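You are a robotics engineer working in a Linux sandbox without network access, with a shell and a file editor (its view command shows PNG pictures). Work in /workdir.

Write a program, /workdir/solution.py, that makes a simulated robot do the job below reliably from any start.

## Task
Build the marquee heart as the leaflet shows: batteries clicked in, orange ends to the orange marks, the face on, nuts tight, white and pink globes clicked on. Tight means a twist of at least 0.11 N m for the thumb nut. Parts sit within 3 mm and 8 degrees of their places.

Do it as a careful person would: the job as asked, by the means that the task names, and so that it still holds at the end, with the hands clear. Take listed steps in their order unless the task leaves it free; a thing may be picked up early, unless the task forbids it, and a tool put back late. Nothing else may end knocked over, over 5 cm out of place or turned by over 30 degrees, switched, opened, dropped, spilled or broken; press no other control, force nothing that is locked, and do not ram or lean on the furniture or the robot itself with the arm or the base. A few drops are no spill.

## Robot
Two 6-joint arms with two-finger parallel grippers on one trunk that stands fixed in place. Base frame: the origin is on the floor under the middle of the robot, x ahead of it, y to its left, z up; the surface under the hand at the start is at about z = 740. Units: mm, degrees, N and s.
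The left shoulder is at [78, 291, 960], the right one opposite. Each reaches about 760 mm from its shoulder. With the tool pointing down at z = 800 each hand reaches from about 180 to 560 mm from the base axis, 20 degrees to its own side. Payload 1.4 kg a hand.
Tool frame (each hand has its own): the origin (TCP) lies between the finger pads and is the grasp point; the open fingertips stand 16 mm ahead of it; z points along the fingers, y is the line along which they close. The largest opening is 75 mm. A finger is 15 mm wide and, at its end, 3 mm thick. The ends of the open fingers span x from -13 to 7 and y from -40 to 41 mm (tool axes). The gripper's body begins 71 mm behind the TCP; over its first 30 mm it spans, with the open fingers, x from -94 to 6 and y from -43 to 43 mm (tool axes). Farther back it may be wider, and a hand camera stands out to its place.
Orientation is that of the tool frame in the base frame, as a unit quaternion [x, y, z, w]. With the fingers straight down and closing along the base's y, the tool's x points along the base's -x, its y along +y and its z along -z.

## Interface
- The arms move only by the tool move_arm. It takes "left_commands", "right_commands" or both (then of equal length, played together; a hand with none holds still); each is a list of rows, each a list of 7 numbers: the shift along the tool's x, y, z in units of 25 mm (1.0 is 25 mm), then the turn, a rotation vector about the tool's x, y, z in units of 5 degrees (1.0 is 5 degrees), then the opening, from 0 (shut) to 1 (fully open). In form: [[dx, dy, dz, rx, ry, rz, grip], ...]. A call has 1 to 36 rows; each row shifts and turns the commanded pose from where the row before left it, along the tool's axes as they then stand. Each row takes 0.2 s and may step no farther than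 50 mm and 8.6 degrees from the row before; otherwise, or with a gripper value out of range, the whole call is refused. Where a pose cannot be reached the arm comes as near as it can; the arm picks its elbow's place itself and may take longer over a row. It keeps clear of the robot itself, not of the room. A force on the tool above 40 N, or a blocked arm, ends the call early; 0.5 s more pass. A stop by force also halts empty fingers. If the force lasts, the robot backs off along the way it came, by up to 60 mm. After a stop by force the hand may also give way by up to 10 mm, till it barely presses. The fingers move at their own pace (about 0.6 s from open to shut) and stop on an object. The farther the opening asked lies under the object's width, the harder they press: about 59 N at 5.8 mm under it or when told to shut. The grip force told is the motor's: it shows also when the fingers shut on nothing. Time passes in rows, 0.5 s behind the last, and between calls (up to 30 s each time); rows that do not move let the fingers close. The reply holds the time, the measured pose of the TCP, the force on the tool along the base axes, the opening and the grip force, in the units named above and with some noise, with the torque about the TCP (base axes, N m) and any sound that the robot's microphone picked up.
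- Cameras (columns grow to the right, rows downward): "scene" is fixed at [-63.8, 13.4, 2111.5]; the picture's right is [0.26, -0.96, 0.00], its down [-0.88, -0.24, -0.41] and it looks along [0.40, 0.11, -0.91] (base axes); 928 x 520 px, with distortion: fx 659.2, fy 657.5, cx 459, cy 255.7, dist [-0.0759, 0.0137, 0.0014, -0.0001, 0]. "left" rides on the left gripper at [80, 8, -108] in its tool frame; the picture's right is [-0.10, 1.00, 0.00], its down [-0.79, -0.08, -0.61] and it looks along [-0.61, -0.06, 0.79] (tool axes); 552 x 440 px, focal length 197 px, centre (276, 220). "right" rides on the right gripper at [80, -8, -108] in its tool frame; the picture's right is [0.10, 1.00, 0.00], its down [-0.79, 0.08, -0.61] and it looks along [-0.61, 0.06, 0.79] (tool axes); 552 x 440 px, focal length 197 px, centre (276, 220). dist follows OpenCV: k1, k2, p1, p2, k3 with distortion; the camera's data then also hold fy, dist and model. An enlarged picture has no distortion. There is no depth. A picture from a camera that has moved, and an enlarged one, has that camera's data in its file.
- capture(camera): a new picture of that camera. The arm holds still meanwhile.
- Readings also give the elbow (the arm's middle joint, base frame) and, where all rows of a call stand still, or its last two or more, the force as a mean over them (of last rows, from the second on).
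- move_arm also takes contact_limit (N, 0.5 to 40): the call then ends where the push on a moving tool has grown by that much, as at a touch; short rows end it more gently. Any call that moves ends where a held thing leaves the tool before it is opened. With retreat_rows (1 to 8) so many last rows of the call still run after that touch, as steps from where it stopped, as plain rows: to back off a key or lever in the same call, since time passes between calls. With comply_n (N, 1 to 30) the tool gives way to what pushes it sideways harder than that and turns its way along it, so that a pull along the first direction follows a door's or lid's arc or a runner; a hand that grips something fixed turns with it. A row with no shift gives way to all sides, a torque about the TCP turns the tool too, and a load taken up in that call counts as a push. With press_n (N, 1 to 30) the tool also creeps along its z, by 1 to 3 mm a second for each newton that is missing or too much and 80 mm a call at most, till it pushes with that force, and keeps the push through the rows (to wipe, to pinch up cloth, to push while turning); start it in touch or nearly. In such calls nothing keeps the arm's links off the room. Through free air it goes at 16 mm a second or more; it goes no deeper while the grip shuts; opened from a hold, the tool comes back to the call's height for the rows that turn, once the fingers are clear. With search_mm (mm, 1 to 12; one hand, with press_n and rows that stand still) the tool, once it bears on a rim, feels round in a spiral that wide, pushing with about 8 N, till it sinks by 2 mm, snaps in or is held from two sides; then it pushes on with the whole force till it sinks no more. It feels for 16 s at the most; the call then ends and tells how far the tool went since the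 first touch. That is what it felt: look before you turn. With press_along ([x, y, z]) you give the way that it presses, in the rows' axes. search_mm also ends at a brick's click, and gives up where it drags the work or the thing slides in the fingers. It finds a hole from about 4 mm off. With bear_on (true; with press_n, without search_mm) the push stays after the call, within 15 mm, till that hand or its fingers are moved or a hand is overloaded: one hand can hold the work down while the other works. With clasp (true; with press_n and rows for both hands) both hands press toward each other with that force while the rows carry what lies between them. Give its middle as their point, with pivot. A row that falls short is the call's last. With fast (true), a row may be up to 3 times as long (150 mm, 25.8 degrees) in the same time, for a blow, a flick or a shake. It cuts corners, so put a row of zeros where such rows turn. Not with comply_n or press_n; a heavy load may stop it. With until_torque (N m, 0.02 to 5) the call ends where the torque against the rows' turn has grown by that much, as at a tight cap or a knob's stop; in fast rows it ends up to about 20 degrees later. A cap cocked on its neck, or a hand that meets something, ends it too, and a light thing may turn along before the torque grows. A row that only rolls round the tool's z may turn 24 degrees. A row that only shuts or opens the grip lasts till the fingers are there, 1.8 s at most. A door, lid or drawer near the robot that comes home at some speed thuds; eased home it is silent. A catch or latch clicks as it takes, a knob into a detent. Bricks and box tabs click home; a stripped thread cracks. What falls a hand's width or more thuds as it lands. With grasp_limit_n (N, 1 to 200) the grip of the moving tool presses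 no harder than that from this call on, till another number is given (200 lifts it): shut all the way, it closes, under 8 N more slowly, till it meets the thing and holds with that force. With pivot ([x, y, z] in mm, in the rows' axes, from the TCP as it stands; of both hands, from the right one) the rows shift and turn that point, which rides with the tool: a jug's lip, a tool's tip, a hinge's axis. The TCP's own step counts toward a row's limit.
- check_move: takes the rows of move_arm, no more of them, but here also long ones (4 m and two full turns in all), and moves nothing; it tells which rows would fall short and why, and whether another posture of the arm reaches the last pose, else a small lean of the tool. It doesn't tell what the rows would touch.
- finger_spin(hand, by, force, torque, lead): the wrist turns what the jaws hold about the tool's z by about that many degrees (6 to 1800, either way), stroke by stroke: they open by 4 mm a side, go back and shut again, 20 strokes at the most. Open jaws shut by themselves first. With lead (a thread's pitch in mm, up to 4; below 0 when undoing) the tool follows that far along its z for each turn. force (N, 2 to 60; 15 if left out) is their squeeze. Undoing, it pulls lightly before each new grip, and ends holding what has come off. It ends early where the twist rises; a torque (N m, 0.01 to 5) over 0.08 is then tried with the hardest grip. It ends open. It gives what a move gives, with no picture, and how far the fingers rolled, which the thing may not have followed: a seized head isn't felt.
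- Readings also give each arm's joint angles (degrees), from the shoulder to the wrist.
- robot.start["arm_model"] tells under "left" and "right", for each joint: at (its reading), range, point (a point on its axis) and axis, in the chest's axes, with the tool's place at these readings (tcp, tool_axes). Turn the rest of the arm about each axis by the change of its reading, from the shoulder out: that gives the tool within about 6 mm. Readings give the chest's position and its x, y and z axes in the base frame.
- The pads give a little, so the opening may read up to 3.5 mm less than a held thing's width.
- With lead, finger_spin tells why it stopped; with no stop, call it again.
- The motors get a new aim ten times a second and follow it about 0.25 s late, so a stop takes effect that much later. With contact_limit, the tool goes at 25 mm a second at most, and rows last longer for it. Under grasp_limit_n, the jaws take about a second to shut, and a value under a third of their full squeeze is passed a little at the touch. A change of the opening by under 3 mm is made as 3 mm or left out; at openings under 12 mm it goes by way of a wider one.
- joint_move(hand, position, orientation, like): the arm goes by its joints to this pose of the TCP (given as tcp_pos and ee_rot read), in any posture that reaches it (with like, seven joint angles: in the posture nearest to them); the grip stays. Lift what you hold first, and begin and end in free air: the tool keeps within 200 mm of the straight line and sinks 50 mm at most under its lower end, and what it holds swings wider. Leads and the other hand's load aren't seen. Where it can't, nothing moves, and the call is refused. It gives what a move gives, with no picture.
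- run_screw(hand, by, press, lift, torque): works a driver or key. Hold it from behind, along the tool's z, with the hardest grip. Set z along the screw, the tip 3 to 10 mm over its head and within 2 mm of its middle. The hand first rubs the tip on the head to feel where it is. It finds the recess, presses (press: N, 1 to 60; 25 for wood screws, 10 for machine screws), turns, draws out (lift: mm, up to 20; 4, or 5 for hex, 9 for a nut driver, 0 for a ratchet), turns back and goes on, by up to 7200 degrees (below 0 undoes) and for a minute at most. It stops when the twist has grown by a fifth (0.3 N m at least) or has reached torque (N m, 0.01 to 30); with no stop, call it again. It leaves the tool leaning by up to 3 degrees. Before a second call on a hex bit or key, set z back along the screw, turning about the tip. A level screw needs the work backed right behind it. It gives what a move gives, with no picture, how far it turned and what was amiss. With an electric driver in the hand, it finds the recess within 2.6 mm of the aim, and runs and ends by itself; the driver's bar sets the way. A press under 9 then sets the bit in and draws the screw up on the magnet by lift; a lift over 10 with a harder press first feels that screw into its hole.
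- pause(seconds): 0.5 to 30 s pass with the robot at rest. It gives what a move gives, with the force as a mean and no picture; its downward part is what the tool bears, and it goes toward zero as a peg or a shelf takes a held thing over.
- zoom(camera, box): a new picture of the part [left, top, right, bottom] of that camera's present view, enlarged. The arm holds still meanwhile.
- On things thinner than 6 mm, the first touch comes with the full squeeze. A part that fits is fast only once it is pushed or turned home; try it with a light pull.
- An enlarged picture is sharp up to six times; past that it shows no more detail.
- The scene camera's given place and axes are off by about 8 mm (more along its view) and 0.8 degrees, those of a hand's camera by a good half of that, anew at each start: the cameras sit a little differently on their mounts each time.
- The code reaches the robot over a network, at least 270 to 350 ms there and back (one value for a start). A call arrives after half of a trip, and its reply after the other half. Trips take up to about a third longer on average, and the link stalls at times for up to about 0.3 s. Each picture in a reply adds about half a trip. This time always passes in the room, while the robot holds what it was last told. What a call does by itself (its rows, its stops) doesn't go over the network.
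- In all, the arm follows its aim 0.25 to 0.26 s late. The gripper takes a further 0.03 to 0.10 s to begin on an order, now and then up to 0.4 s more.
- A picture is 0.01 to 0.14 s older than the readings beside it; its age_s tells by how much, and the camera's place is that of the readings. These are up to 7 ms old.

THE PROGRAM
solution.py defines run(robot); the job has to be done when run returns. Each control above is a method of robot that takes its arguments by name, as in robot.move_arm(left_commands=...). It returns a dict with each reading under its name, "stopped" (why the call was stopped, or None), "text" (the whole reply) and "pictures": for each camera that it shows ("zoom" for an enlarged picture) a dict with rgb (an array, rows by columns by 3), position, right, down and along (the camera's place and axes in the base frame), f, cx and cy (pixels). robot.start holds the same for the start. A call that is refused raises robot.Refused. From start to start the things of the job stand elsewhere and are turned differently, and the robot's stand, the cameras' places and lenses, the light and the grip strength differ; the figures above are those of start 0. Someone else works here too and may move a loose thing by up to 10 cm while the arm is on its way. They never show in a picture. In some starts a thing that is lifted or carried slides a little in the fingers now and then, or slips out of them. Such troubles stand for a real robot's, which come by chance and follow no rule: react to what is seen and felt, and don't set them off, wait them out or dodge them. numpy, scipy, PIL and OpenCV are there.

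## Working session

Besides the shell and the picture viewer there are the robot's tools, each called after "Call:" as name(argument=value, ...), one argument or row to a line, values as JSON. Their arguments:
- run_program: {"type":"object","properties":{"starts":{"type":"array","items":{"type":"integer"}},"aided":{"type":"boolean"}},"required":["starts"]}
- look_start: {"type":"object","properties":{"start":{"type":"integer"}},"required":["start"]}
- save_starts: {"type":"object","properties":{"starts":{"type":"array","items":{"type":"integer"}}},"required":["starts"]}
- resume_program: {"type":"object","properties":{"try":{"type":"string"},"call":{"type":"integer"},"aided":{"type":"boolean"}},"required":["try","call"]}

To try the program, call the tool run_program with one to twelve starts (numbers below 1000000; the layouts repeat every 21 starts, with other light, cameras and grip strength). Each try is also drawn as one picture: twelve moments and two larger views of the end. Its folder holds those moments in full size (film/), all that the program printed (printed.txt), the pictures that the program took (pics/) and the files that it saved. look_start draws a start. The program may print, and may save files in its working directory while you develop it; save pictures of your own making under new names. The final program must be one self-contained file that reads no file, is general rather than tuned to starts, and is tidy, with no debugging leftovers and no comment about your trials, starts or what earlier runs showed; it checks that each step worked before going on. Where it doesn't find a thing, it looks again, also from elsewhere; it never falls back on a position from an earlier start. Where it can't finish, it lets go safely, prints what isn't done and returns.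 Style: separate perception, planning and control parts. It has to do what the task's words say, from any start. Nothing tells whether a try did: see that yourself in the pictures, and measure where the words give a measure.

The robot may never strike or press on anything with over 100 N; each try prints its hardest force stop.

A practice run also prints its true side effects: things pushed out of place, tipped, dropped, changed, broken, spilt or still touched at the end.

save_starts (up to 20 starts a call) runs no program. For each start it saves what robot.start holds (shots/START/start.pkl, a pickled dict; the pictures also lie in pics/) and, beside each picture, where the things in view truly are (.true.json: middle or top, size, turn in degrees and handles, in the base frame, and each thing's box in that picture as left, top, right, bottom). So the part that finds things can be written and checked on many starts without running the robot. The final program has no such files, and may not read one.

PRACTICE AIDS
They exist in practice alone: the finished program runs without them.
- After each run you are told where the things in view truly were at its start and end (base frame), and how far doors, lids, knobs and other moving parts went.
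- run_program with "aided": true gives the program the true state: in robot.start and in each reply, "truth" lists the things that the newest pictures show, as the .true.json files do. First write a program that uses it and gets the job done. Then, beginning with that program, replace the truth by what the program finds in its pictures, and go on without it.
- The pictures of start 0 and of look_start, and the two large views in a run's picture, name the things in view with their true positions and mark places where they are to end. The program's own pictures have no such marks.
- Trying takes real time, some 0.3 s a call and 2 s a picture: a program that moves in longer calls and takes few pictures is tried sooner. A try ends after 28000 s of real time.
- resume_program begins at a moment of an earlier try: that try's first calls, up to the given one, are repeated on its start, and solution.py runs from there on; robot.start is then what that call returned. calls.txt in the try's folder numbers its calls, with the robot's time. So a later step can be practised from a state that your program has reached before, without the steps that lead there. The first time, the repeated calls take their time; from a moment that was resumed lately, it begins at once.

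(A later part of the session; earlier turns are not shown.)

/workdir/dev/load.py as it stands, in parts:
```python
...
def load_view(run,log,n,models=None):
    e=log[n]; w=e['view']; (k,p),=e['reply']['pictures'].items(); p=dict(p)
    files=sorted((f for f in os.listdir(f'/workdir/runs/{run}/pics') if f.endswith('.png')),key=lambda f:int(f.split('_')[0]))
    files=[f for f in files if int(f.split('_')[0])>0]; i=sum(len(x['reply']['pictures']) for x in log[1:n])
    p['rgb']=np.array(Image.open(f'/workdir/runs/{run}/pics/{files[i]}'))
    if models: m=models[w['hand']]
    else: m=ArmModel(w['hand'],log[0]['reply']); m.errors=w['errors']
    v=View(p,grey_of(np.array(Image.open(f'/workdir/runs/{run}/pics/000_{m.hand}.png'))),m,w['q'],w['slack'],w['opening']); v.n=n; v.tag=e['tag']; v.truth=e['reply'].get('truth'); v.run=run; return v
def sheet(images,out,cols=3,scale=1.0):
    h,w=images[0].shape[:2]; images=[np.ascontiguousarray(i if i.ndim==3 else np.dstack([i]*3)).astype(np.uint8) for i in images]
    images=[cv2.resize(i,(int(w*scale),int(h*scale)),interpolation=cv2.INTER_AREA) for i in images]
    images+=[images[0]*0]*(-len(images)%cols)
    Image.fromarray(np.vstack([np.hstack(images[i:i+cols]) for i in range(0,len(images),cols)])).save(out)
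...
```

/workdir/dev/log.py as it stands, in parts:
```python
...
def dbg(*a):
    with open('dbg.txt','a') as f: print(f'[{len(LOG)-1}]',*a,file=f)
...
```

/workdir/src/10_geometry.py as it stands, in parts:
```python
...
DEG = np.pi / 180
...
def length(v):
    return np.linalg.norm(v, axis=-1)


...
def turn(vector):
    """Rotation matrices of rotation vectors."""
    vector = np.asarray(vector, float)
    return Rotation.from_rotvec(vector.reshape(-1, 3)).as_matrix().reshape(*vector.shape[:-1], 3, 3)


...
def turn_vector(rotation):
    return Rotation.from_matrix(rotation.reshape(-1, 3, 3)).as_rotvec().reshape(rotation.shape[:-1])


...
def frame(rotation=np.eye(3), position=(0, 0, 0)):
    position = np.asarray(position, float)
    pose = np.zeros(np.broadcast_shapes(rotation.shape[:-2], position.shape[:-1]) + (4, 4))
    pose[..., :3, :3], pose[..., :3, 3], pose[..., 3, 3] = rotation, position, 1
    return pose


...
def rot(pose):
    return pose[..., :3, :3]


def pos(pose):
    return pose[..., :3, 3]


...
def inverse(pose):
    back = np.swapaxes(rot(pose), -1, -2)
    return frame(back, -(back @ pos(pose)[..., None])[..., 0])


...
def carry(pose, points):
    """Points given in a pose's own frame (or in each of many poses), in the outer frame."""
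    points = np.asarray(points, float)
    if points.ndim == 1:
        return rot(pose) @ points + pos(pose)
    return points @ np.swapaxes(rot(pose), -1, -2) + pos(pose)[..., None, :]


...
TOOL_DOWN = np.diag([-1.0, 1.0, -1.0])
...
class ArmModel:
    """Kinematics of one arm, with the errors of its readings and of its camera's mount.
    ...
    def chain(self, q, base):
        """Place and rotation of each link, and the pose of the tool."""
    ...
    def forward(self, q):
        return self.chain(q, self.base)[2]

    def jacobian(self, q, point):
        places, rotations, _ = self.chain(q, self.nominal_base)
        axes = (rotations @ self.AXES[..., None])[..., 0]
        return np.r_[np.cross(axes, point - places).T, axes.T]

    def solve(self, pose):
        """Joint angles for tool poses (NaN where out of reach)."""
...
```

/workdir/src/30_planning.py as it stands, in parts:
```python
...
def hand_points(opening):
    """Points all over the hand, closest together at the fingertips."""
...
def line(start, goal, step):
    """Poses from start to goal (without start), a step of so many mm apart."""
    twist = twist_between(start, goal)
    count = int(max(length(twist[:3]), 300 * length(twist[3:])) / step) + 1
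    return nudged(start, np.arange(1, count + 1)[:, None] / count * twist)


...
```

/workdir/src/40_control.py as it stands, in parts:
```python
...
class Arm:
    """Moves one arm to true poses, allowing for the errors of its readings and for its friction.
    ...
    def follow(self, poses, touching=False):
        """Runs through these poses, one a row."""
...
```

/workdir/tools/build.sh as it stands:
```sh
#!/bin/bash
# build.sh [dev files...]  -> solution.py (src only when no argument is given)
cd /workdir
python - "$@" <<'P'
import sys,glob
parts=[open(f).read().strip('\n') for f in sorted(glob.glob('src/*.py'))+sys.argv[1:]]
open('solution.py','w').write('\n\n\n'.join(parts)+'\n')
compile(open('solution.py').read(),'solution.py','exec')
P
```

```bash
cd /workdir; cat runs/014_start1/dbg.txt | tr -s ' '
```

```text
[78] [('b', [323.0, -85.0, 754.0]), ('b', [323.0, -130.0, 755.0]), ('n', [452.0, -423.0, 742.0]), ('n', [261.0, -112.0, 748.0]), ('n', [511.0, -77.0, 739.0]), ('w', [265.0, -294.0, 751.0]), ('w', [668.0, -147.0, 752.0]), ('w', [341.0, -384.0, 750.0]), ('w', [408.0, -82.0, 745.0]), ('w', [583.0, -124.0, 756.0]), ('w', [517.0, -351.0, 749.0]), ('p', [272.0, -208.0, 752.0]), ('p', [640.0, -207.0, 753.0]), ('p', [444.0, -367.0, 752.0]), ('p', [644.0, -265.0, 753.0]), ('p', [354.0, -272.0, 757.0]), ('p', [557.0, 63.0, 754.0])]
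[80] refresh battery True [324.1 -84.1 757. ] ax [ 1. -0.01 0.01] q0.99 1 true [336.0, -81.0, 755.0] tilt 10 yaw 0.0
[82] refresh battery True [324.3 -84. 756.3] ax [ 1. -0.01 0. ] q0.94 2 true [336.0, -81.0, 755.0] tilt 10 yaw 0.0
[82] TAKE battery left [320.3 -82.8 769.1] ax [ 0.27 -0.09 -0.96] to [362.4 90.5 767.7] ax [ 0.26 -0.02 -0.97]
[84] settle [-0.81 0.47 0.45] [0.03 0.07 0.06]
[85] fingers 0 -> 12.5 41.4
[86] planned hold [-1. -0.4 14.1] ax [-0.96 -0. 0.27] 12.5
[87] hold [ 0.4 0.1 13.2] ax [-0.96 -0. 0.29] q1.00 n57 true [336.0, -80.0, 794.0] tilt 10 yaw 0.0
[89] hold [ 0.2 0.3 13.5] ax [-0.96 0.01 0.29] q1.00 n58 true [377.0, 93.0, 793.0] tilt 5 yaw -5.0
[90] measure box [-0.04 0.42 -0.07 0.07 -0. 0.03] q0.87 n613
[92] hold [ 0.3 0.1 13.3] ax [-0.96 -0. 0.29] q1.00 n58 true [377.0, 94.0, 765.0] tilt 5 yaw -5.0
[93] measure box [ 0.15 -0.71 0.07 -0.04 -0.01 -0. ] q0.85 n574
[97] settle [-0.73 0.43 -0.92] [ 0.02 0.12 -0.09]
[98] settle [-0.74 1.21 4.43] [ 0.14 -0. 0.33]
[99] hold [-4.2 -0.2 15.9] ax [-0.96 -0.02 0.28] q0.72 n51 true [377.0, 94.0, 758.0] tilt 9 yaw -4.0
[100] push [ 0. 0. -4. 0. 0. 0.] off [-1.1 1.3 4.2] F [-2.7 1.9 6.6] M [-0.01 -0.11 0.07] w 12.7
[101] push [ 0. 0. -10. 0. 0. 0.] off [-1.6 1.5 2.4] F [-2.3 1.4 12.3] M [0. 0.04 0.03] w 12.7
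[102] SOUND snap
[102] push [ 0. 0. -18. 0. 0. 0.] off [-2.5 1.9 -1.6] F [-1.6 1.8 19.5] M [-0.09 -0.08 0.02] w 12.7
[103] push [ 0. 0. -27. 0. 0. 0.] off [-5.3 3.8 -6.4] F [-0.7 0.2 27. ] M [-0.06 -0.03 -0.01] w 12.7
[104] push [ 0 0 -3 0 0 0] off [-1.2 0.9 -1.7] F [0.5 0.7 1.5] M [-0.01 -0.03 0. ] w 12.7
[105] hold [-7. -1.3 14.6] ax [-0.92 -0.06 0.39] q0.55 n42 true [377.0, 94.0, 754.0] tilt 11 yaw -5.0
[106] fingers 20 -> 19.6 0.0
[108] refresh battery True [371.3 89.7 753.3] ax [ 1. -0.1 -0. ] q0.90 1 true [377.0, 94.0, 754.0] tilt 11 yaw -5.0
[108] seat error [ 4.94 0.28 -1.46]
[110] refresh battery True [ 324.2 -128. 756.4] ax [ 1. -0. 0.01] q0.99 1 true [336.0, -125.0, 755.0] tilt 10 yaw 0.0
[112] refresh battery True [ 324.3 -127.9 755.8] ax [ 1. -0.01 0. ] q0.92 2 true [336.0, -125.0, 755.0] tilt 10 yaw 0.0
[112] TAKE battery left [ 317.6 -127.9 768.3] ax [ 0.51 -0. -0.86] to [363. 126.4 767.4] ax [ 0.5 -0.04 -0.87]
[114] settle [-0.18 0.12 0.39] [0.07 0.1 0.1 ]
[115] fingers 0 -> 12.7 41.3
[116] planned hold [ 0.7 -0.1 14.6] ax [-0.86 -0. 0.51] 12.7
[117] hold [ 0.3 -0.3 11.9] ax [-0.86 -0.02 0.51] q0.83 n52 true [335.0, -125.0, 797.0] tilt 11 yaw 0.0
[119] hold [ 0.5 -0.1 12.1] ax [-0.85 -0.01 0.52] q0.92 n53 true [380.0, 129.0, 794.0] tilt 11 yaw -5.0
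[120] measure box [ 0.98 -0.12 0.06 0.05 -0.07 0.11] q0.86 n676
[122] hold [ 0.4 0.2 12.1] ax [-0.85 0. 0.52] q0.89 n54 true [380.0, 129.0, 765.0] tilt 11 yaw -4.0
[123] measure box [ 0.19 -0.24 0.23 -0.04 -0.07 0.01] q0.81 n679
[127] settle [-2.5 0.44 -1.99] [-0.04 0.54 -0.3 ]
[128] settle [-2.28 1.1 2.7 ] [0.34 0.21 0.3 ]
[129] hold [ 2.9 -0.1 10.8] ax [-0.89 -0.01 0.46] q0.54 n58 true [380.0, 129.0, 756.0] tilt 11 yaw -5.0
[130] push [ 0. 0. -4. 0. 0. 0.] off [-2.9 0.9 2. ] F [-2.4 0.2 7.5] M [ 0.02 -0.11 0.07] w 12.7
[131] SOUND snap
[131] push [ 0. 0. -10. 0. 0. 0.] off [-3.7 1. -0.6] F [-1.9 1. 14.9] M [ 0.01 0.04 -0.01] w 12.7
[132] push [ 0. 0. -18. 0. 0. 0.] off [-4.6 0.8 -1.6] F [-4. 1.2 23.4] M [-0.03 -0.01 0.07] w 12.7
[133] push [ 0. 0. -27. 0. 0. 0.] off [-10.3 4.5 -7.9] F [-3.3 0.9 27.9] M [-0.08 -0.14 0.1 ] w 12.7
[134] push [ 0 0 -3 0 0 0] off [-2.5 0.5 -0.3] F [-2.8 2. 1.3] M [-0.02 -0.22 0. ] w 12.7
[135] hold [-0.1 0.2 10.6] ax [-0.86 -0. 0.5 ] q0.28 n51 true [380.0, 129.0, 754.0] tilt 11 yaw -5.0
[136] fingers 20 -> 19.6 0.0
[138] refresh battery True [370.8 126.5 755.3] ax [ 1. -0.09 -0. ] q0.95 1 true [380.0, 130.0, 754.0] tilt 11 yaw -5.0
[138] seat error [0.17 1.03 0.23]
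[140] measure face [-1.88 1.08 -0.25 0. -0.06 -0.87] q0.07 n341
[140] TAKE face left [433.5 452.7 762.7] ax [ 0. -0. -1.] to [428.2 51.6 789.8] ax [ 0. 0. -1.]
[144] settle [ 1.97 -1.62 1.6 ] [-0.47 -0.52 -0.03]
[145] fingers 0 -> 0.0 43.2
[146] planned hold [-13.4 -73. 25.5] ax [-0. -0.01 -1. ] 0.0
[147] hold [-11.7 -72.2 28.4] ax [-0.22 0. -0.97] q0.05 n313 true [479.0, 322.0, 749.0] tilt 0 yaw 162.0
[150] hold [ -8.9 -70.1 25.9] ax [-0.31 -0.01 -0.95] q0.04 n307 true [479.0, 322.0, 749.0] tilt 0 yaw 162.0
[151] measure box [ 1.24 -0.58 -0.04 0.12 -0.14 0.1 ] q0.85 n236
[153] hold [ -8.6 -71.9 24.3] ax [-0.22 0.01 -0.97] q0.09 n270 true [479.0, 322.0, 749.0] tilt 0 yaw 162.0
[157] settle [ 2.59 -2.2 0.77] [-0.34 -0.53 0.18]
[158] hold [ -7.1 -75. 27.4] ax [-0.15 -0.03 -0.99] q0.11 n276 true [479.0, 322.0, 749.0] tilt 0 yaw 162.0
[159] settle [ 2.34 -2.08 12.49] [-0.47 -0.67 -0.28]
[160] hold [ -7.5 -75.5 28.4] ax [-0.23 0.02 -0.97] q0.14 n283 true [479.0, 322.0, 749.0] tilt 0 yaw 162.0
[161] settle [ 2.58 -1.49 7.07] [-0.41 -0.6 0.04]
[162] hold [ -9.1 -74.9 24. ] ax [-0.23 0.02 -0.97] q0.17 n265 true [479.0, 322.0, 749.0] tilt 0 yaw 162.0
[163] settle [ 3.35 -2.44 3.02] [-0.63 -0.82 0. ]
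[164] hold [-10.2 -76. 20.3] ax [-0.22 0.02 -0.97] q0.15 n262 true [479.0, 322.0, 749.0] tilt 0 yaw 162.0
[165] fingers 15 -> 15.0 0.0
[168] measure heart [-0.64 0.83 0.01 0.06 0.14 -0.01] q0.42 n342
[169] measure face [-2.94 1.73 0.09 -0.01 0.04 0.11] q0.13 n366
[169] true [479.0, 322.0, 749.0] tilt 0 yaw 162.0 true [378.0, 100.0, 758.0] tilt 0 yaw -5.0
```

```bash
cd /workdir && tail -n +2 runs/014_start4/dbg.txt | tr -s ' ' | cut -c1-150 | grep -v "^\[[0-9]*\] hold.*q0\.[0-2]" | head -60; python - <<'P'
exec(open('/workdir/dev/load.py').read())
ims=[]
for r,ns in (('014_start1',(87,92,93,108)),('014_start4',(80,82,87,88))):
    log=pickle.load(open(f'/workdir/runs/{r}/log.pkl','rb'))
    ims+=[load_view(r,log,n).rgb for n in ns if 'view' in log[n]]
sheet(ims,'/tmp/m1.png',4,0.6)
P
```

```text
[81] refresh battery True [283.3 18.9 757.1] ax [ 1. 0. -0.02] q0.99 1 true [286.0, 19.0, 755.0] tilt 10 yaw 0.0
[83] refresh battery True [282.4 18.4 753.8] ax [1. 0.01 0.02] q0.95 2 true [286.0, 19.0, 755.0] tilt 10 yaw 0.0
[83] TAKE battery left [279.7 18.5 765.9] ax [-0.02 -0.01 -1. ] to [471. 183.3 766.8] ax [ 0. -0. -1.]
[87] settle [ 9.38 8.35 11.16] [-0.59 -0.03 1.95]
[88] fingers 0 -> 0.0 44.5
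[89] planned hold [ 6.4 -7.9 23.5] ax [-1. -0.03 -0.04] 0.0
[93] measure box [ 0.3 -1.31 -0.53 -0.06 -0.04 -0.11] q0.77 n554
[95] hold [10.1 -0.7 25.6] ax [-0.98 -0.09 -0.16] q0.42 n109 true [286.0, 17.0, 755.0] tilt 1 yaw 0.0
[96] measure box [ 0.13 1.36 0.16 0.02 -0.04 0.11] q0.79 n525
[100] settle [2.42 9.38 0.67] [-0.51 0.03 1.39]
[101] settle [ 2.22 11.42 -0.66] [-0.51 0.05 1.64]
[102] hold [10.5 0.8 24.4] ax [-0.98 -0.13 -0.17] q0.39 n110 true [286.0, 17.0, 755.0] tilt 1 yaw 0.0
[103] push [ 0. 0. -4. 0. 0. 0.] off [-1.6 15.9 -4.5] F [0.3 0.5 3.3] M [0.1 0.06 0.01] w 0.0
[104] push [ 0. 0. -10. 0. 0. 0.] off [-2.3 17.9 -6.1] F [ 1.3 -0.6 10. ] M [0.27 0.05 0.01] w 0.0
[105] push [ 0. 0. -18. 0. 0. 0.] off [-3.9 20.2 -8.6] F [ 0.9 -0.2 17.7] M [0.38 0.05 0.04] w 0.0
[106] push [ 0. 0. -27. 0. 0. 0.] off [ -8.9 23.4 -16.2] F [-0.7 -2.6 27.7] M [0.68 0.03 0.04] w 0.0
[107] push [ 0 0 -3 0 0 0] off [-3.5 16.9 -5.5] F [-2.6 0.1 1.7] M [ 0.07 -0.01 -0.01] w 0.0
[108] hold [13. 2.8 24.6] ax [-0.98 -0.1 -0.17] q0.39 n115 true [286.0, 17.0, 755.0] tilt 1 yaw 0.0
[109] fingers 20 -> 20.0 0.1
[111] refresh battery False [471.1 186.3 754.4] ax [-0.11 0.99 -0. ] q0.95 0 true [286.0, 17.0, 755.0] tilt 1 yaw 0.0
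[111] seat error [0. 0. 0.]
[113] refresh battery True [282.5 -25.5 757.6] ax [1. 0. 0.02] q0.99 1 true [286.0, -25.0, 755.0] tilt 10 yaw 0.0
[115] refresh battery True [282.2 -25.6 755.1] ax [1. 0. 0.01] q0.96 2 true [286.0, -25.0, 755.0] tilt 10 yaw 0.0
[115] TAKE battery left [277.5 -25.6 767.6] ax [ 0.15 0. -0.99] to [437.7 178.2 767.2] ax [-0.18 0.11 -0.98]
[119] settle [9.34 4.7 3.74] [-0.57 -0.25 1.58]
[120] fingers 0 -> 12.4 43.2
[121] planned hold [ 7.2 -4.4 15.3] ax [-0.99 -0.03 0.14] 12.4
[122] hold [ 8. 0.3 13.3] ax [-0.98 0. 0.18] q0.94 n74 true [286.0, -17.0, 805.0] tilt 11 yaw 2.0
[124] hold [ 8.5 0.4 12.2] ax [-0.98 0. 0.2 ] q0.96 n74 true [443.0, 185.0, 790.0] tilt 21 yaw 98.0
[125] measure box [-0.5 -0.02 -0.36 0.07 0.21 -0.04] q0.75 n575
[127] hold [ 8.2 0.4 12.8] ax [-0.98 0. 0.19] q1.00 n74 true [441.0, 196.0, 764.0] tilt 21 yaw 98.0
[128] measure box [ 0.07 -0.13 -0.33 0.03 0.05 -0.02] q0.76 n513
[132] settle [ 0.52 11.06 -0.62] [-0.09 0.49 1.69]
[133] settle [ 0.64 10.41 10.12] [-0.37 0.44 1.2 ]
[134] hold [ 7.9 0.4 13.3] ax [-0.98 0. 0.18] q1.00 n74 true [440.0, 195.0, 764.0] tilt 22 yaw 97.0
[135] push [ 0. 0. -4. 0. 0. 0.] off [ 1.1 11.3 9.9] F [0.6 0. 8.8] M [0.17 0.09 0. ] w 12.4
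[136] push [ 0. 0. -10. 0. 0. 0.] off [ 0.9 11.5 9.2] F [-0.7 -0.2 13.8] M [ 0.16 0.1 -0.04] w 12.4
[137] push [ 0. 0. -18. 0. 0. 0.] off [ 0.4 11.5 4.9] F [ 1.1 -0.1 20.5] M [ 0.15 0.13 -0.1 ] w 12.6
[138] push [ 0. 0. -27. 0. 0. 0.] off [-2.1 12.5 1.2] F [ 1.5 -0.8 27.5] M [ 0.15 0.11 -0.03] w 12.8
[139] push [ 0 0 -3 0 0 0] off [ 0.3 11.3 6.4] F [ 2. -0.9 5.7] M [ 0.09 0.05 -0.03] w 12.8
[140] hold [ 3.6 0.3 15.6] ax [-1. -0. 0.07] q0.80 n69 true [439.0, 194.0, 760.0] tilt 24 yaw 94.0
[141] fingers 20 -> 19.6 0.0
[143] refresh battery True [431.9 195. 761.5] ax [-0.11 0.99 0.02] q0.86 1 true [437.0, 194.0, 760.0] tilt 19 yaw 95.0
[143] seat error [12.98 1.45 7.24]
[145] measure face [ 0.8 -0.57 1.39 -0.08 0.47 0.05] q0.95 n357
[145] TAKE face left [309.6 531.2 765.7] ax [-0.03 -0.17 -0.98] to [509. 123.5 790.5] ax [ 0.11 0.13 -0.98]
[149] settle [-6.78 8.21 8.57] [-0.56 0.12 1.68]
[150] fingers 0 -> 0.0 44.4
[151] planned hold [ 19.7 -82.8 36.4] ax [ 0.18 0. -0.98] 0.0
[156] measure box [ 0.62 0.46 0.55 0.08 -0.09 -0.06] q0.93 n189
[162] settle [ 1.09 10.02 0.66] [0.02 0.03 1.21]
[164] settle [1.63 9.51 9.23] [-0.24 -0.02 1.53]
[166] settle [2.75 8.7 3.38] [-0.4 -0.26 1.44]
[168] settle [ 3.76 8.66 -0.74] [-0.4 -0.33 1.35]
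[170] fingers 15 -> 14.9 0.1
[173] measure heart [ 0.11 -0.35 -0.05 -0.12 0.06 0.01] q0.37 n338
[174] measure face [-3.33 1.83 -1.25 0.04 0.02 0.22] q0.11 n369
[174] true [386.0, 503.0, 749.0] tilt 0 yaw -51.0 true [469.0, 185.0, 758.0] tilt 0 yaw 96.0
```

View /tmp/m1.png

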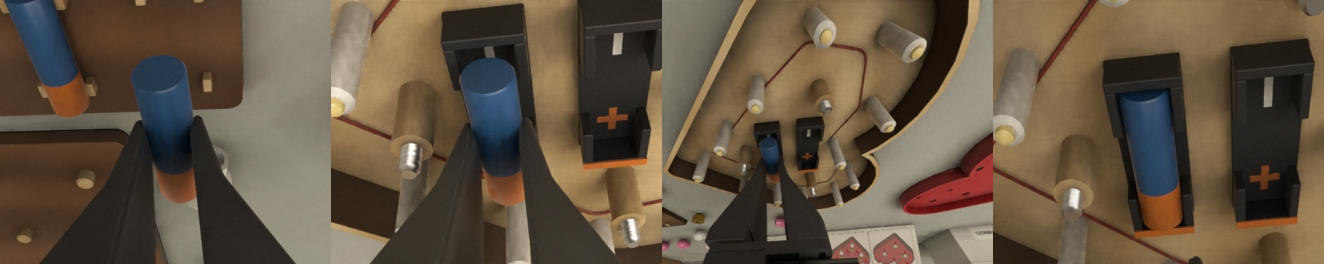

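```bash
cd /workdir && python - <<'P'
exec(open('/workdir/dev/load.py').read())
for r in ('014_start4','014_start1'):
    log=pickle.load(open(f'/workdir/runs/{r}/log.pkl','rb')); print(r); base=set(log[1]['reply'])|set(log[0]['reply'])
    print(' '.join(f"{n}{e['move']['hand'][0]}:{length(e['move']['miss'][:3]):.0f}" for n,e in enumerate(log) if 'move' in e))
    for n,e in enumerate(log):
        x={k:v for k,v in e['reply'].items() if k not in base and 'mean force' not in k and 'allow' not in k}
        if x and e['name']=='move_arm': print(n,x)
    print([e['move']['friction']/DEG for e in log if 'move' in e][-1])
P
```

```text
014_start4
1r:1 2l:2 5l:2 8l:8 11l:5 14l:1 17l:2 20l:3 21r:2 24r:3 27r:4 30r:1 33r:2 36r:2 39r:1 41r:3 43r:6 45r:2 47r:4 49r:2 51r:2 54r:1 56r:2 57l:3 59l:3 61l:2 63l:2 65l:1 67l:1 69l:2 72l:1 74l:2 76l:4 78l:3 80l:15 82l:13 84l:13 85l:17 86l:17 87l:17 89l:13 91l:13 94l:14 97l:8 98l:9 99l:10 100l:10 101l:12 110l:14 112l:15 114l:13 116l:14 117l:11 118l:11 119l:11 121l:11 123l:12 126l:12 129l:12 130l:11 131l:11 132l:11 133l:16 142l:11 144l:13 146l:11 147l:14 148l:14 149l:14 151l:8 154l:12 157l:13 159l:11 160l:11 161l:11 162l:11 164l:11 166l:11 168l:11 171l:11 172l:12
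80 {'left hand out of reach, approached as far as the arm can': "row 16 (row 16: the arm would meet the robot's body; short by 10.0 mm and 1.0 degrees)"}
[0.32 0.77 0.5  0.37 0.34 0.28]
014_start1
1r:1 2l:1 5l:3 8l:4 11l:4 14l:2 17l:3 20l:2 21r:3 24r:2 27r:1 30r:2 33r:2 36r:3 39r:1 41r:1 43r:11 45r:4 47r:2 49r:2 51r:1 53r:2 55r:1 56l:2 58l:2 60l:3 62l:0 64l:2 66l:1 68l:2 70l:3 72l:1 74l:1 77l:3 79l:2 81l:3 83l:1 84l:1 86l:3 88l:1 91l:2 94l:1 95l:2 96l:2 97l:1 98l:7 107l:0 109l:1 111l:2 113l:2 114l:0 116l:3 118l:1 121l:4 124l:2 125l:1 126l:1 127l:3 128l:5 137l:6 139l:4 141l:4 142l:2 143l:3 144l:3 146l:2 149l:6 152l:7 154l:4 155l:1 156l:1 157l:4 159l:5 161l:5 163l:7 166l:4 167l:3
102 {'heard': 'snap'}
131 {'heard': 'snap'}
133 {'left hand out of reach, approached as far as the arm can': "row 2 (row 2: the arm would meet the robot's body; short by 6.0 mm and 1.0 degrees)"}
[0.2  0.68 0.4  0.39 0.3  0.28]
```

```bash
cd /workdir && cat > dev/e9.py <<'P'
def main(robot):
    import re
    for hand in ('right','left'):
        A=Arm(robot,hand); m=A.model
        P=m.forward(np.array([25*m.sign,-15,108,76,0,0])*DEG); A.follow(line(A.pose,P,30))
    def rows(qs):
        poses=m.chain(np.array([A.aim,*qs]),m.nominal_base)[2]; st=inverse(poses[:-1])@poses[1:]
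        return np.c_[pos(st)/25,turn_vector(rot(st))/(5*DEG),np.ones(len(st))].tolist()
    first=True
    for sh in (-20,0,15,30,45,60,75,90):
        out=[]
        for el in (40,70,100,125,150):
            w=np.clip(170-sh-el,-80,80); hs=np.arange(-24,-94,-2)
            r=robot.check_move(left_commands=rows([np.array([h,sh,el,w,0,0])*DEG for h in (0,*hs)]))
            k=re.search(r'row (\d+)',r['text']); out.append(f"{el}:{hs[int(k[1])-2] if k and int(k[1])>1 else k and 'x'}")
            if first and k: dbg(r['text'][:600]); first=False
        dbg(sh,*out)
P
tools/build.sh dev/log.py dev/e9.py; python - <<'P'
exec(open('/workdir/dev/load.py').read())
log=pickle.load(open(f'/workdir/runs/014_start4/log.pkl','rb')); print(log[78]['move']['q']/DEG,log[80]['move']['q']/DEG,len(log[80]['args']['left_commands']),len(log[79]['args'].get('left_commands',[])))
m=ArmModel('left',log[0]['reply']); T=m.forward(log[78]['move']['aim'])
for i,row in enumerate(log[80]['args']['left_commands']):
    T=T@frame(turn(np.array(row[3:6])*5*DEG),np.array(row[:3])*25)
    if i in(13,14,15,16): print(i+1,m.solve(T)/DEG,pos(T),pos(T@m.mount))
log=pickle.load(open(f'/workdir/runs/014_start1/log.pkl','rb')); print(log[128]['move']['q']/DEG,log[114]['move']['q']/DEG); T=m.forward(log[128]['move']['aim'])
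for n in range(130,134):
    for row in log[n]['args']['left_commands']: T=T@frame(turn(np.array(row[3:6])*5*DEG),np.array(row[:3])*25)
    print(n,m.solve(T)/DEG,pos(T),pos(T@m.mount))
P
```

```text
[ 40.65 -68.29 168.66  28.9   -8.18 111.81] [-66.68  16.91 123.1   33.29   7.17  97.97] 18 0
14 [-58.97  11.68 125.36  33.2    6.46  99.08] [283.58  48.34 850.33] [339.05  80.91 967.5 ]
15 [-65.19  16.62 122.68  33.46   7.36  98.3 ] [259.72  21.66 835.64] [318.66  43.78 953.55]
16 [-68.29  19.09 121.34  33.59   7.81  97.9 ] [246.45   9.44 827.88] [306.52  26.17 946.1 ]
17 [-69.07  19.71 121.01  33.62   7.92  97.8 ] [243.     6.52 825.89] [303.29  21.89 944.19]
[-33.17  24.14 132.96  -5.51  14.86 -22.71] [-63.15  53.72  74.74  35.5   27.16 -57.43]
130 [-32.85  25.99 133.59  -5.54  13.97 -22.33] [363.37 132.62 755.59] [243.45 153.13 810.96]
131 [-32.85  27.64 134.64  -3.95  13.3  -22.34] [344.81 142.29 740.94] [229.12 161.45 805.07]
132 [-32.85  29.86 136.05  -1.82  12.4  -22.34] [319.14 155.77 723.97] [209.97 172.57 799.24]
133 [-32.85  32.35 137.64   0.57  11.4  -22.35] [289.25 171.58 708.46] [188.59 184.98 795.38]
```

Call:
run_program(
  starts=[4],
  aided=true,
)

```text
start 4: the program ran to its end; ended at 21 s after 42 calls; force stops 0; side effects: none; picture: runs/015_start4/film.png
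truly, at the start (base frame, mm): heart back box middle [468.0, 185.0, 758.0], turned 96.0 degrees; red heart face middle [386.0, 503.0, 749.0], turned -51.0 degrees; white globe middle [265.0, -120.0, 760.0], turned -95.0 degrees; pink globe middle [370.0, 23.0, 752.0], turned 179.0 degrees; white globe middle [318.0, 183.0, 752.0], turned -73.0 degrees; pink globe middle [550.0, -155.0, 752.0], turned -20.0 degrees; white globe middle [254.0, -194.0, 760.0], turned 79.0 degrees; pink globe middle [514.0, -244.0, 752.0], turned 38.0 degrees; white globe middle [261.0, 137.0, 752.0], turned -118.0 degrees; pink globe middle [333.0, -98.0, 759.0], turned -177.0 degrees; white globe middle [329.0, -184.0, 756.0], turned 43.0 degrees; pink globe middle [402.0, -129.0, 760.0], turned -154.0 degrees; white globe middle [575.0, -3.0, 752.0], turned -51.0 degrees; pink globe middle [256.0, -290.0, 752.0], turned -71.0 degrees; battery middle [286.0, 19.0, 755.0], turned 0.0 degrees; battery middle [286.0, -25.0, 755.0], turned 0.0 degrees
truly, at the end (base frame, mm): heart back box middle [468.0, 185.0, 758.0], turned 96.0 degrees; red heart face middle [386.0, 503.0, 749.0], turned -51.0 degrees; white globe middle [265.0, -120.0, 760.0], turned -95.0 degrees; pink globe middle [370.0, 23.0, 752.0], turned 179.0 degrees; white globe middle [318.0, 183.0, 752.0], turned -73.0 degrees; pink globe middle [550.0, -155.0, 752.0], turned -20.0 degrees; white globe middle [254.0, -194.0, 760.0], turned 79.0 degrees; pink globe middle [514.0, -244.0, 752.0], turned 38.0 degrees; white globe middle [261.0, 137.0, 752.0], turned -118.0 degrees; pink globe middle [333.0, -98.0, 759.0], turned -177.0 degrees; white globe middle [329.0, -184.0, 756.0], turned 43.0 degrees; pink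 globe middle [402.0, -129.0, 760.0], turned -154.0 degrees; white globe middle [575.0, -3.0, 752.0], turned -51.0 degrees; pink globe middle [256.0, -290.0, 752.0], turned -71.0 degrees; battery middle [286.0, 19.0, 755.0], turned 0.0 degrees; battery middle [286.0, -25.0, 755.0], turned 0.0 degrees
```

```bash
cd /workdir && cat runs/015_start4/dbg.txt
```

```text
[7] left hand would fall short: row 1, 2, 3, 4, 5, 6, 7, 8, 9, 10, 11, 12, 13, 14, 15, 16, 17, 18, 19, 20, 21, 22, 23, 24, 25, 26, 27, 28, 29, 30, 31, 32, 33, 34, 35, 36 (row 1: the arm would meet the robot's body; short by 75.0 mm and 9.0 degrees; no clear posture reaches the last pose from here)
[7] -20 40:None 70:None 100:None 125:None 150:x
[12] 0 40:-92 70:None 100:None 125:None 150:-38
[17] 15 40:None 70:None 100:None 125:-58 150:x
[22] 30 40:None 70:None 100:-68 125:-58 150:x
[27] 45 40:-88 70:-72 100:-66 125:-66 150:x
[32] 60 40:-74 70:-70 100:-68 125:-60 150:x
[37] 75 40:-72 70:-72 100:-66 125:x 150:x
[42] 90 40:-74 70:-70 100:-66 125:x 150:x
```

```bash
cd /workdir && python - <<'P'
exec(open('/workdir/dev/load.py').read())
log=pickle.load(open(f'/workdir/runs/015_start4/log.pkl','rb')); m=ArmModel('left',log[0]['reply'])
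B=[(0,150,-38),(15,125,-58),(30,100,-68),(30,125,-58),(45,40,-88),(45,70,-72),(45,100,-66),(45,125,-66),(60,40,-74),(60,70,-70),(60,100,-68),(60,125,-60),(75,40,-72),(75,70,-72),(90,40,-74),(15,100,-92),(0,125,-92),(30,70,-92)]
Q=[np.array([h+1,sh,el,np.clip(170-sh-el,-80,80),0,0]) for sh,el,h in B]+[np.array([-66.5,17.6,122,33.5,7.5,98]),np.array([-32.85,31.8,137.3,0,11.6,-22.3])]
for q in Q:
    pl,_,T=m.chain(q*DEG,m.nominal_base); p=carry(T,hand_points(75)); k=np.argmin(p[:,0]); print(q[:3],'minx',p[k].round(),'tool',hand_points(75)[k].round(),'cam',pos(T@m.mount).round(),'wrist',pl[3].round())
P
```

```text
[-37   0 150] minx [102. 241. 897.] tool [ 104.  -22. -120.] cam [142. 249. 890.] wrist [ 215.  183. 1042.]
[-57  15 125] minx [132. 148. 921.] tool [ 104.  -22. -120.] cam [172. 142. 914.] wrist [ 219.   55. 1066.]
[-67  30 100] minx [139.  58. 933.] tool [ 104.  -22. -120.] cam [177.  45. 925.] wrist [ 208.  -48. 1077.]
[-57  30 125] minx [142. 133. 847.] tool [ 104.  -22. -120.] cam [182. 127. 840.] wrist [229.  40. 992.]
[-87  45  40] minx [  23. -144. 1050.] tool [  6. -60. -70.] cam [  87.  -60. 1068.] wrist [  83. -145. 1228.]
[-71  45  70] minx [ 144. -130.  921.] tool [  6. -60. -70.] cam [184. -34. 945.] wrist [ 208. -129. 1098.]
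[-65  45 100] minx [155.  45. 836.] tool [ 104.  -22. -120.] cam [193.  33. 828.] wrist [228. -59. 980.]
[-65  45 125] minx [118. 125. 771.] tool [ 104.  -22. -120.] cam [156. 113. 764.] wrist [190.  21. 916.]
[-73  60  40] minx [ 143. -177.  932.] tool [  6. -60. -70.] cam [185. -82. 956.] wrist [ 206. -178. 1109.]
[-69  60  70] minx [165. -35. 836.] tool [ 104.  -22. -120.] cam [203. -49. 828.] wrist [ 230. -143.  980.]
[-67  60 100] minx [143.  49. 738.] tool [ 104.  -22. -120.] cam [181.  36. 730.] wrist [212. -58. 882.]
[-59  60 125] minx [125. 150. 698.] tool [ 104.  -22. -120.] cam [164. 142. 690.] wrist [208.  54. 843.]
[-71  75  40] minx [ 166. -195.  803.] tool [  6. -60. -70.] cam [206. -98. 827.] wrist [ 230. -194.  979.]
[-71  75  70] minx [ 148. -140.  686.] tool [  6. -60. -70.] cam [187. -44. 710.] wrist [ 211. -139.  862.]
[-73  90  40] minx [ 146. -187.  672.] tool [  6. -60. -70.] cam [188. -92. 696.] wrist [ 209. -188.  848.]
[-91  15 100] minx [  -7.  -97. 1004.] tool [-78. -60. -70.] cam [  64.   62. 1014.] wrist [  54.  -36. 1166.]
[-91   0 125] minx [ -6. -17. 971.] tool [-78. -60. -70.] cam [ 65. 143. 980.] wrist [  56.   45. 1133.]
[-91  30  70] minx [  -9. -165. 1043.] tool [-78. -60. -70.] cam [  63.   -6. 1053.] wrist [  53. -104. 1205.]
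[-66.5  17.6 122. ] minx [129.  40. 931.] tool [ -98.  -47. -119.] cam [314.  36. 951.] wrist [ 181.   21. 1064.]
[-32.85  31.8  137.3 ] minx [162. 156. 798.] tool [ 104.  -22. -120.] cam [193. 182. 796.] wrist [282. 157. 955.]
```

```bash
cd /workdir && python - <<'P'
exec(open('/workdir/dev/load.py').read())
log=pickle.load(open(f'/workdir/runs/014_start1/log.pkl','rb')); m=ArmModel('left',log[0]['reply']); prev=None
for n,e in enumerate(log[:129]):
    if 'move' in e:
        w=e['move']
        if n>80: print(n,len(e['args']['left_commands']),'lag',((w['aim']-w['q'])/DEG).round(2),'moved',((w['q']-prev)/DEG).round(2),'miss',w['miss'][:3].round(1))
        prev=w['q']
print(w['friction']/DEG)
P
```

```text
81 13 lag [-0.08 -0.31  0.03 -0.39  0.41  0.2 ] moved [-16.08  -2.54  -1.16  -6.44  28.79  44.84] miss [-1.7  1.3 -2.3]
83 3 lag [-0.27  0.69  0.62 -0.63  0.81  0.1 ] moved [-0.16  1.85  0.97 -3.38  0.02 -0.04] miss [-0.7 -0.4  1.3]
84 5 lag [-0.18  0.78  0.29 -0.37  0.41 -0.22] moved [-0.3   2.88  1.19 -4.06  0.45 -0.22] miss [-0.8  0.5  0.5]
86 7 lag [ 0.18 -0.99 -0.44  0.24  0.05  0.29] moved [ 0.4  -3.8  -3.17  7.36 -0.08  0.22] miss [-0.6  1.4 -3. ]
88 11 lag [ 0.03  0.7   0.56 -0.69  0.12  0.01] moved [ 19.99 -15.21  26.84 -11.37  -2.31  25.23] miss [-0.9  0.1  0.6]
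91 5 lag [-0.08  0.28  0.97 -1.18  0.24  0.12] moved [-0.78  2.78  3.25 -7.02  1.23 -0.04] miss [-1.3  0.2 -0.8]
94 2 lag [ 0.13 -0.83  0.68 -0.85  0.47 -0.21] moved [ 0.4  -0.04  0.32 -0.6  -0.07 -0.45] miss [-0.8  1.  -0.5]
95 2 lag [-0.17 -0.78  0.41 -0.41  0.24  0.27] moved [-0.38 -0.05  0.3  -0.48  0.24  0.18] miss [-0.9  0.9 -1.2]
96 2 lag [ 0.18 -0.71 -0.14 -0.52 -0.19 -0.04] moved [ 0.31 -0.07 -0.46  0.1  -0.46 -0.35] miss [ 1.2 -1.6  0.9]
97 2 lag [ 0.06 -0.7   0.32 -0.25  0.44  0.21] moved [-0.06 -0.01  0.53 -0.27  0.24  0.4 ] miss [-0.7  0.4 -0.9]
98 7 lag [-0.03  1.73  0.5  -1.62  0.18 -0.03] moved [-0.2   1.03  0.55 -1.55  0.27 -0.4 ] miss [-0.7  1.2  6.4]
107 7 lag [ 0.04 -0.8  -0.04 -0.13 -0.06  0.21] moved [ 0.46 -5.67 -3.84  9.68 -0.63  0.44] miss [0.1 0.2 0.4]
109 12 lag [-0.31  0.72 -0.35  0.14 -0.16 -0.57] moved [ -7.78  28.53 -44.23  25.66 -27.95 -59.11] miss [-0.   0.6  1.3]
111 12 lag [-0.23 -0.87  0.6  -0.74  0.32  0.4 ] moved [-21.1   -5.64   6.88 -11.97  47.03  28.09] miss [-0.3  1.3 -1.3]
113 3 lag [-0.21  0.76  0.68 -0.46 -0.08  0.02] moved [-0.05  1.45  1.65 -3.78 -0.43  0.02] miss [-0.2 -1.6  1.7]
114 5 lag [ 0.01  0.64  0.65 -0.67  0.36  0.14] moved [-0.04  2.62  1.5  -3.69  0.4  -0.14] miss [-0.2  0.1  0.4]
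116 7 lag [ 0.22 -1.08 -0.27  0.13 -0.23  0.23] moved [ 0.33 -3.8  -3.01  7.12 -0.22  0.32] miss [-0.9  0.9 -2.9]
118 14 lag [ 0.09  0.63  0.32 -0.26 -0.04  0.34] moved [ 30.37 -32.44  58.   -37.4  -13.28  34.53] miss [-0.8 -0.1 -0.9]
121 5 lag [ 0.06  0.6   0.32 -0.74  0.27  0.09] moved [-0.87  4.8   2.73 -8.08  1.37 -1.01] miss [-3.2 -0.1 -1.6]
124 2 lag [ 0.43  0.06  0.2  -0.42 -0.5   0.5 ] moved [ 0.38  0.    0.13 -0.63 -0.49  1.07] miss [-2.2  0.  -0.8]
125 2 lag [ 0.42  0.49 -0.34 -0.4  -0.51  0.5 ] moved [ 0.03  0.25 -0.35 -0.03 -0.01  0.02] miss [-0.6 -0.8 -0.8]
126 2 lag [ 0.41 -0.63  0.49 -0.32 -0.45  0.52] moved [ 0.02 -0.27  0.03  0.32 -0.06 -0.01] miss [-1.  -0.6  0.2]
127 2 lag [ 0.16  0.56  0.19 -0.39  0.09  0.16] moved [ 0.25  0.2   0.31 -0.34 -0.56  0.36] miss [-2.4  0.5 -1.9]
128 7 lag [-0.01  1.84  0.41 -1.98 -0.06  0.07] moved [-0.52  1.67  0.39 -1.98  0.96 -0.57] miss [-2.2  1.   4.7]
[0.2  0.69 0.4  0.39 0.32 0.3 ]
```

```bash
cd /workdir && python - <<'P'
exec(open('/workdir/dev/load.py').read())
log=pickle.load(open(f'/workdir/runs/014_start1/log.pkl','rb')); m=ArmModel('left',log[0]['reply']); rng=np.random.default_rng(0)
P=frame(TOOL_DOWN,(420,120,780)); q=m.solve(P); J=m.jacobian(q,pos(P)); Ji=np.linalg.inv(J); Jt=m.jacobian(q,pos(P)-25*Z); f=np.array([.22,.7,.5,.35,.33,.28])*DEG
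N=4000
def jit(): return (rng.normal(size=(N,6))*[.7,.7,.7,.25*DEG,.25*DEG,.25*DEG])@Ji.T
def step(e,aim): a=aim+jit(); return np.clip(e,a-f,a+f)
def xy(e): return length((e@Jt.T)[:,:2])
for mode in ('full','tip'):
  for k,ramp in ((1,.03),(.7,.03),(.5,.03),(1,.3),(1,.6),(.7,.3),(.8,.1)):
    e=jit()*1.5; done=np.zeros(N,bool); out=[]
    for it in range(5):
        d=-e if mode=='full' else -(e@Jt[:2].T)@np.linalg.pinv(Jt[:2]).T
        e=np.where(done[:,None],e,step(e,e+d+k*f*np.clip(d/(ramp*DEG),-1,1))); done|=xy(e)<0.6; out.append(done.mean().round(2))
    dq=Ji@[0,0,-3,0,0,0]; res=[]
    for g in (e*(mode=='tip')+dq,e+dq):
        d=g-e; res.append(np.percentile(xy(step(e,g+f*np.clip(d/(max(ramp,.1)*DEG),-1,1))),[50,90]).round(2))
    print(mode,k,ramp,*out,'after descent',*res)
P
```

```text
full 1 0.03 0.29 0.49 0.63 0.73 0.8 after descent [0.97 2.41] [0.94 2.56]
full 0.7 0.03 0.27 0.47 0.6 0.71 0.78 after descent [0.92 2.32] [0.96 2.54]
full 0.5 0.03 0.26 0.43 0.55 0.64 0.72 after descent [0.93 2.42] [1.02 2.62]
full 1 0.3 0.24 0.41 0.54 0.63 0.71 after descent [1.09 2.27] [1.29 2.58]
full 1 0.6 0.22 0.35 0.47 0.57 0.64 after descent [1.23 2.53] [1.54 3.03]
full 0.7 0.3 0.25 0.4 0.52 0.62 0.69 after descent [1.05 2.32] [1.3  2.63]
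full 0.8 0.1 0.29 0.48 0.61 0.72 0.78 after descent [0.95 2.34] [0.96 2.57]
tip 1 0.03 0.2 0.37 0.49 0.6 0.68 after descent [1.11 3.25] [1.13 3.26]
tip 0.7 0.03 0.26 0.42 0.56 0.66 0.73 after descent [1.01 2.85] [1.05 2.81]
tip 0.5 0.03 0.25 0.4 0.52 0.63 0.71 after descent [1.04 2.78] [0.99 2.79]
tip 1 0.3 0.25 0.39 0.51 0.62 0.69 after descent [1.31 2.64] [1.28 2.63]
tip 1 0.6 0.23 0.34 0.45 0.54 0.61 after descent [1.55 3.08] [1.51 3.01]
tip 0.7 0.3 0.24 0.37 0.49 0.59 0.66 after descent [1.29 2.61] [1.31 2.64]
tip 0.8 0.1 0.32 0.49 0.62 0.71 0.79 after descent [0.93 2.63] [0.97 2.57]
```

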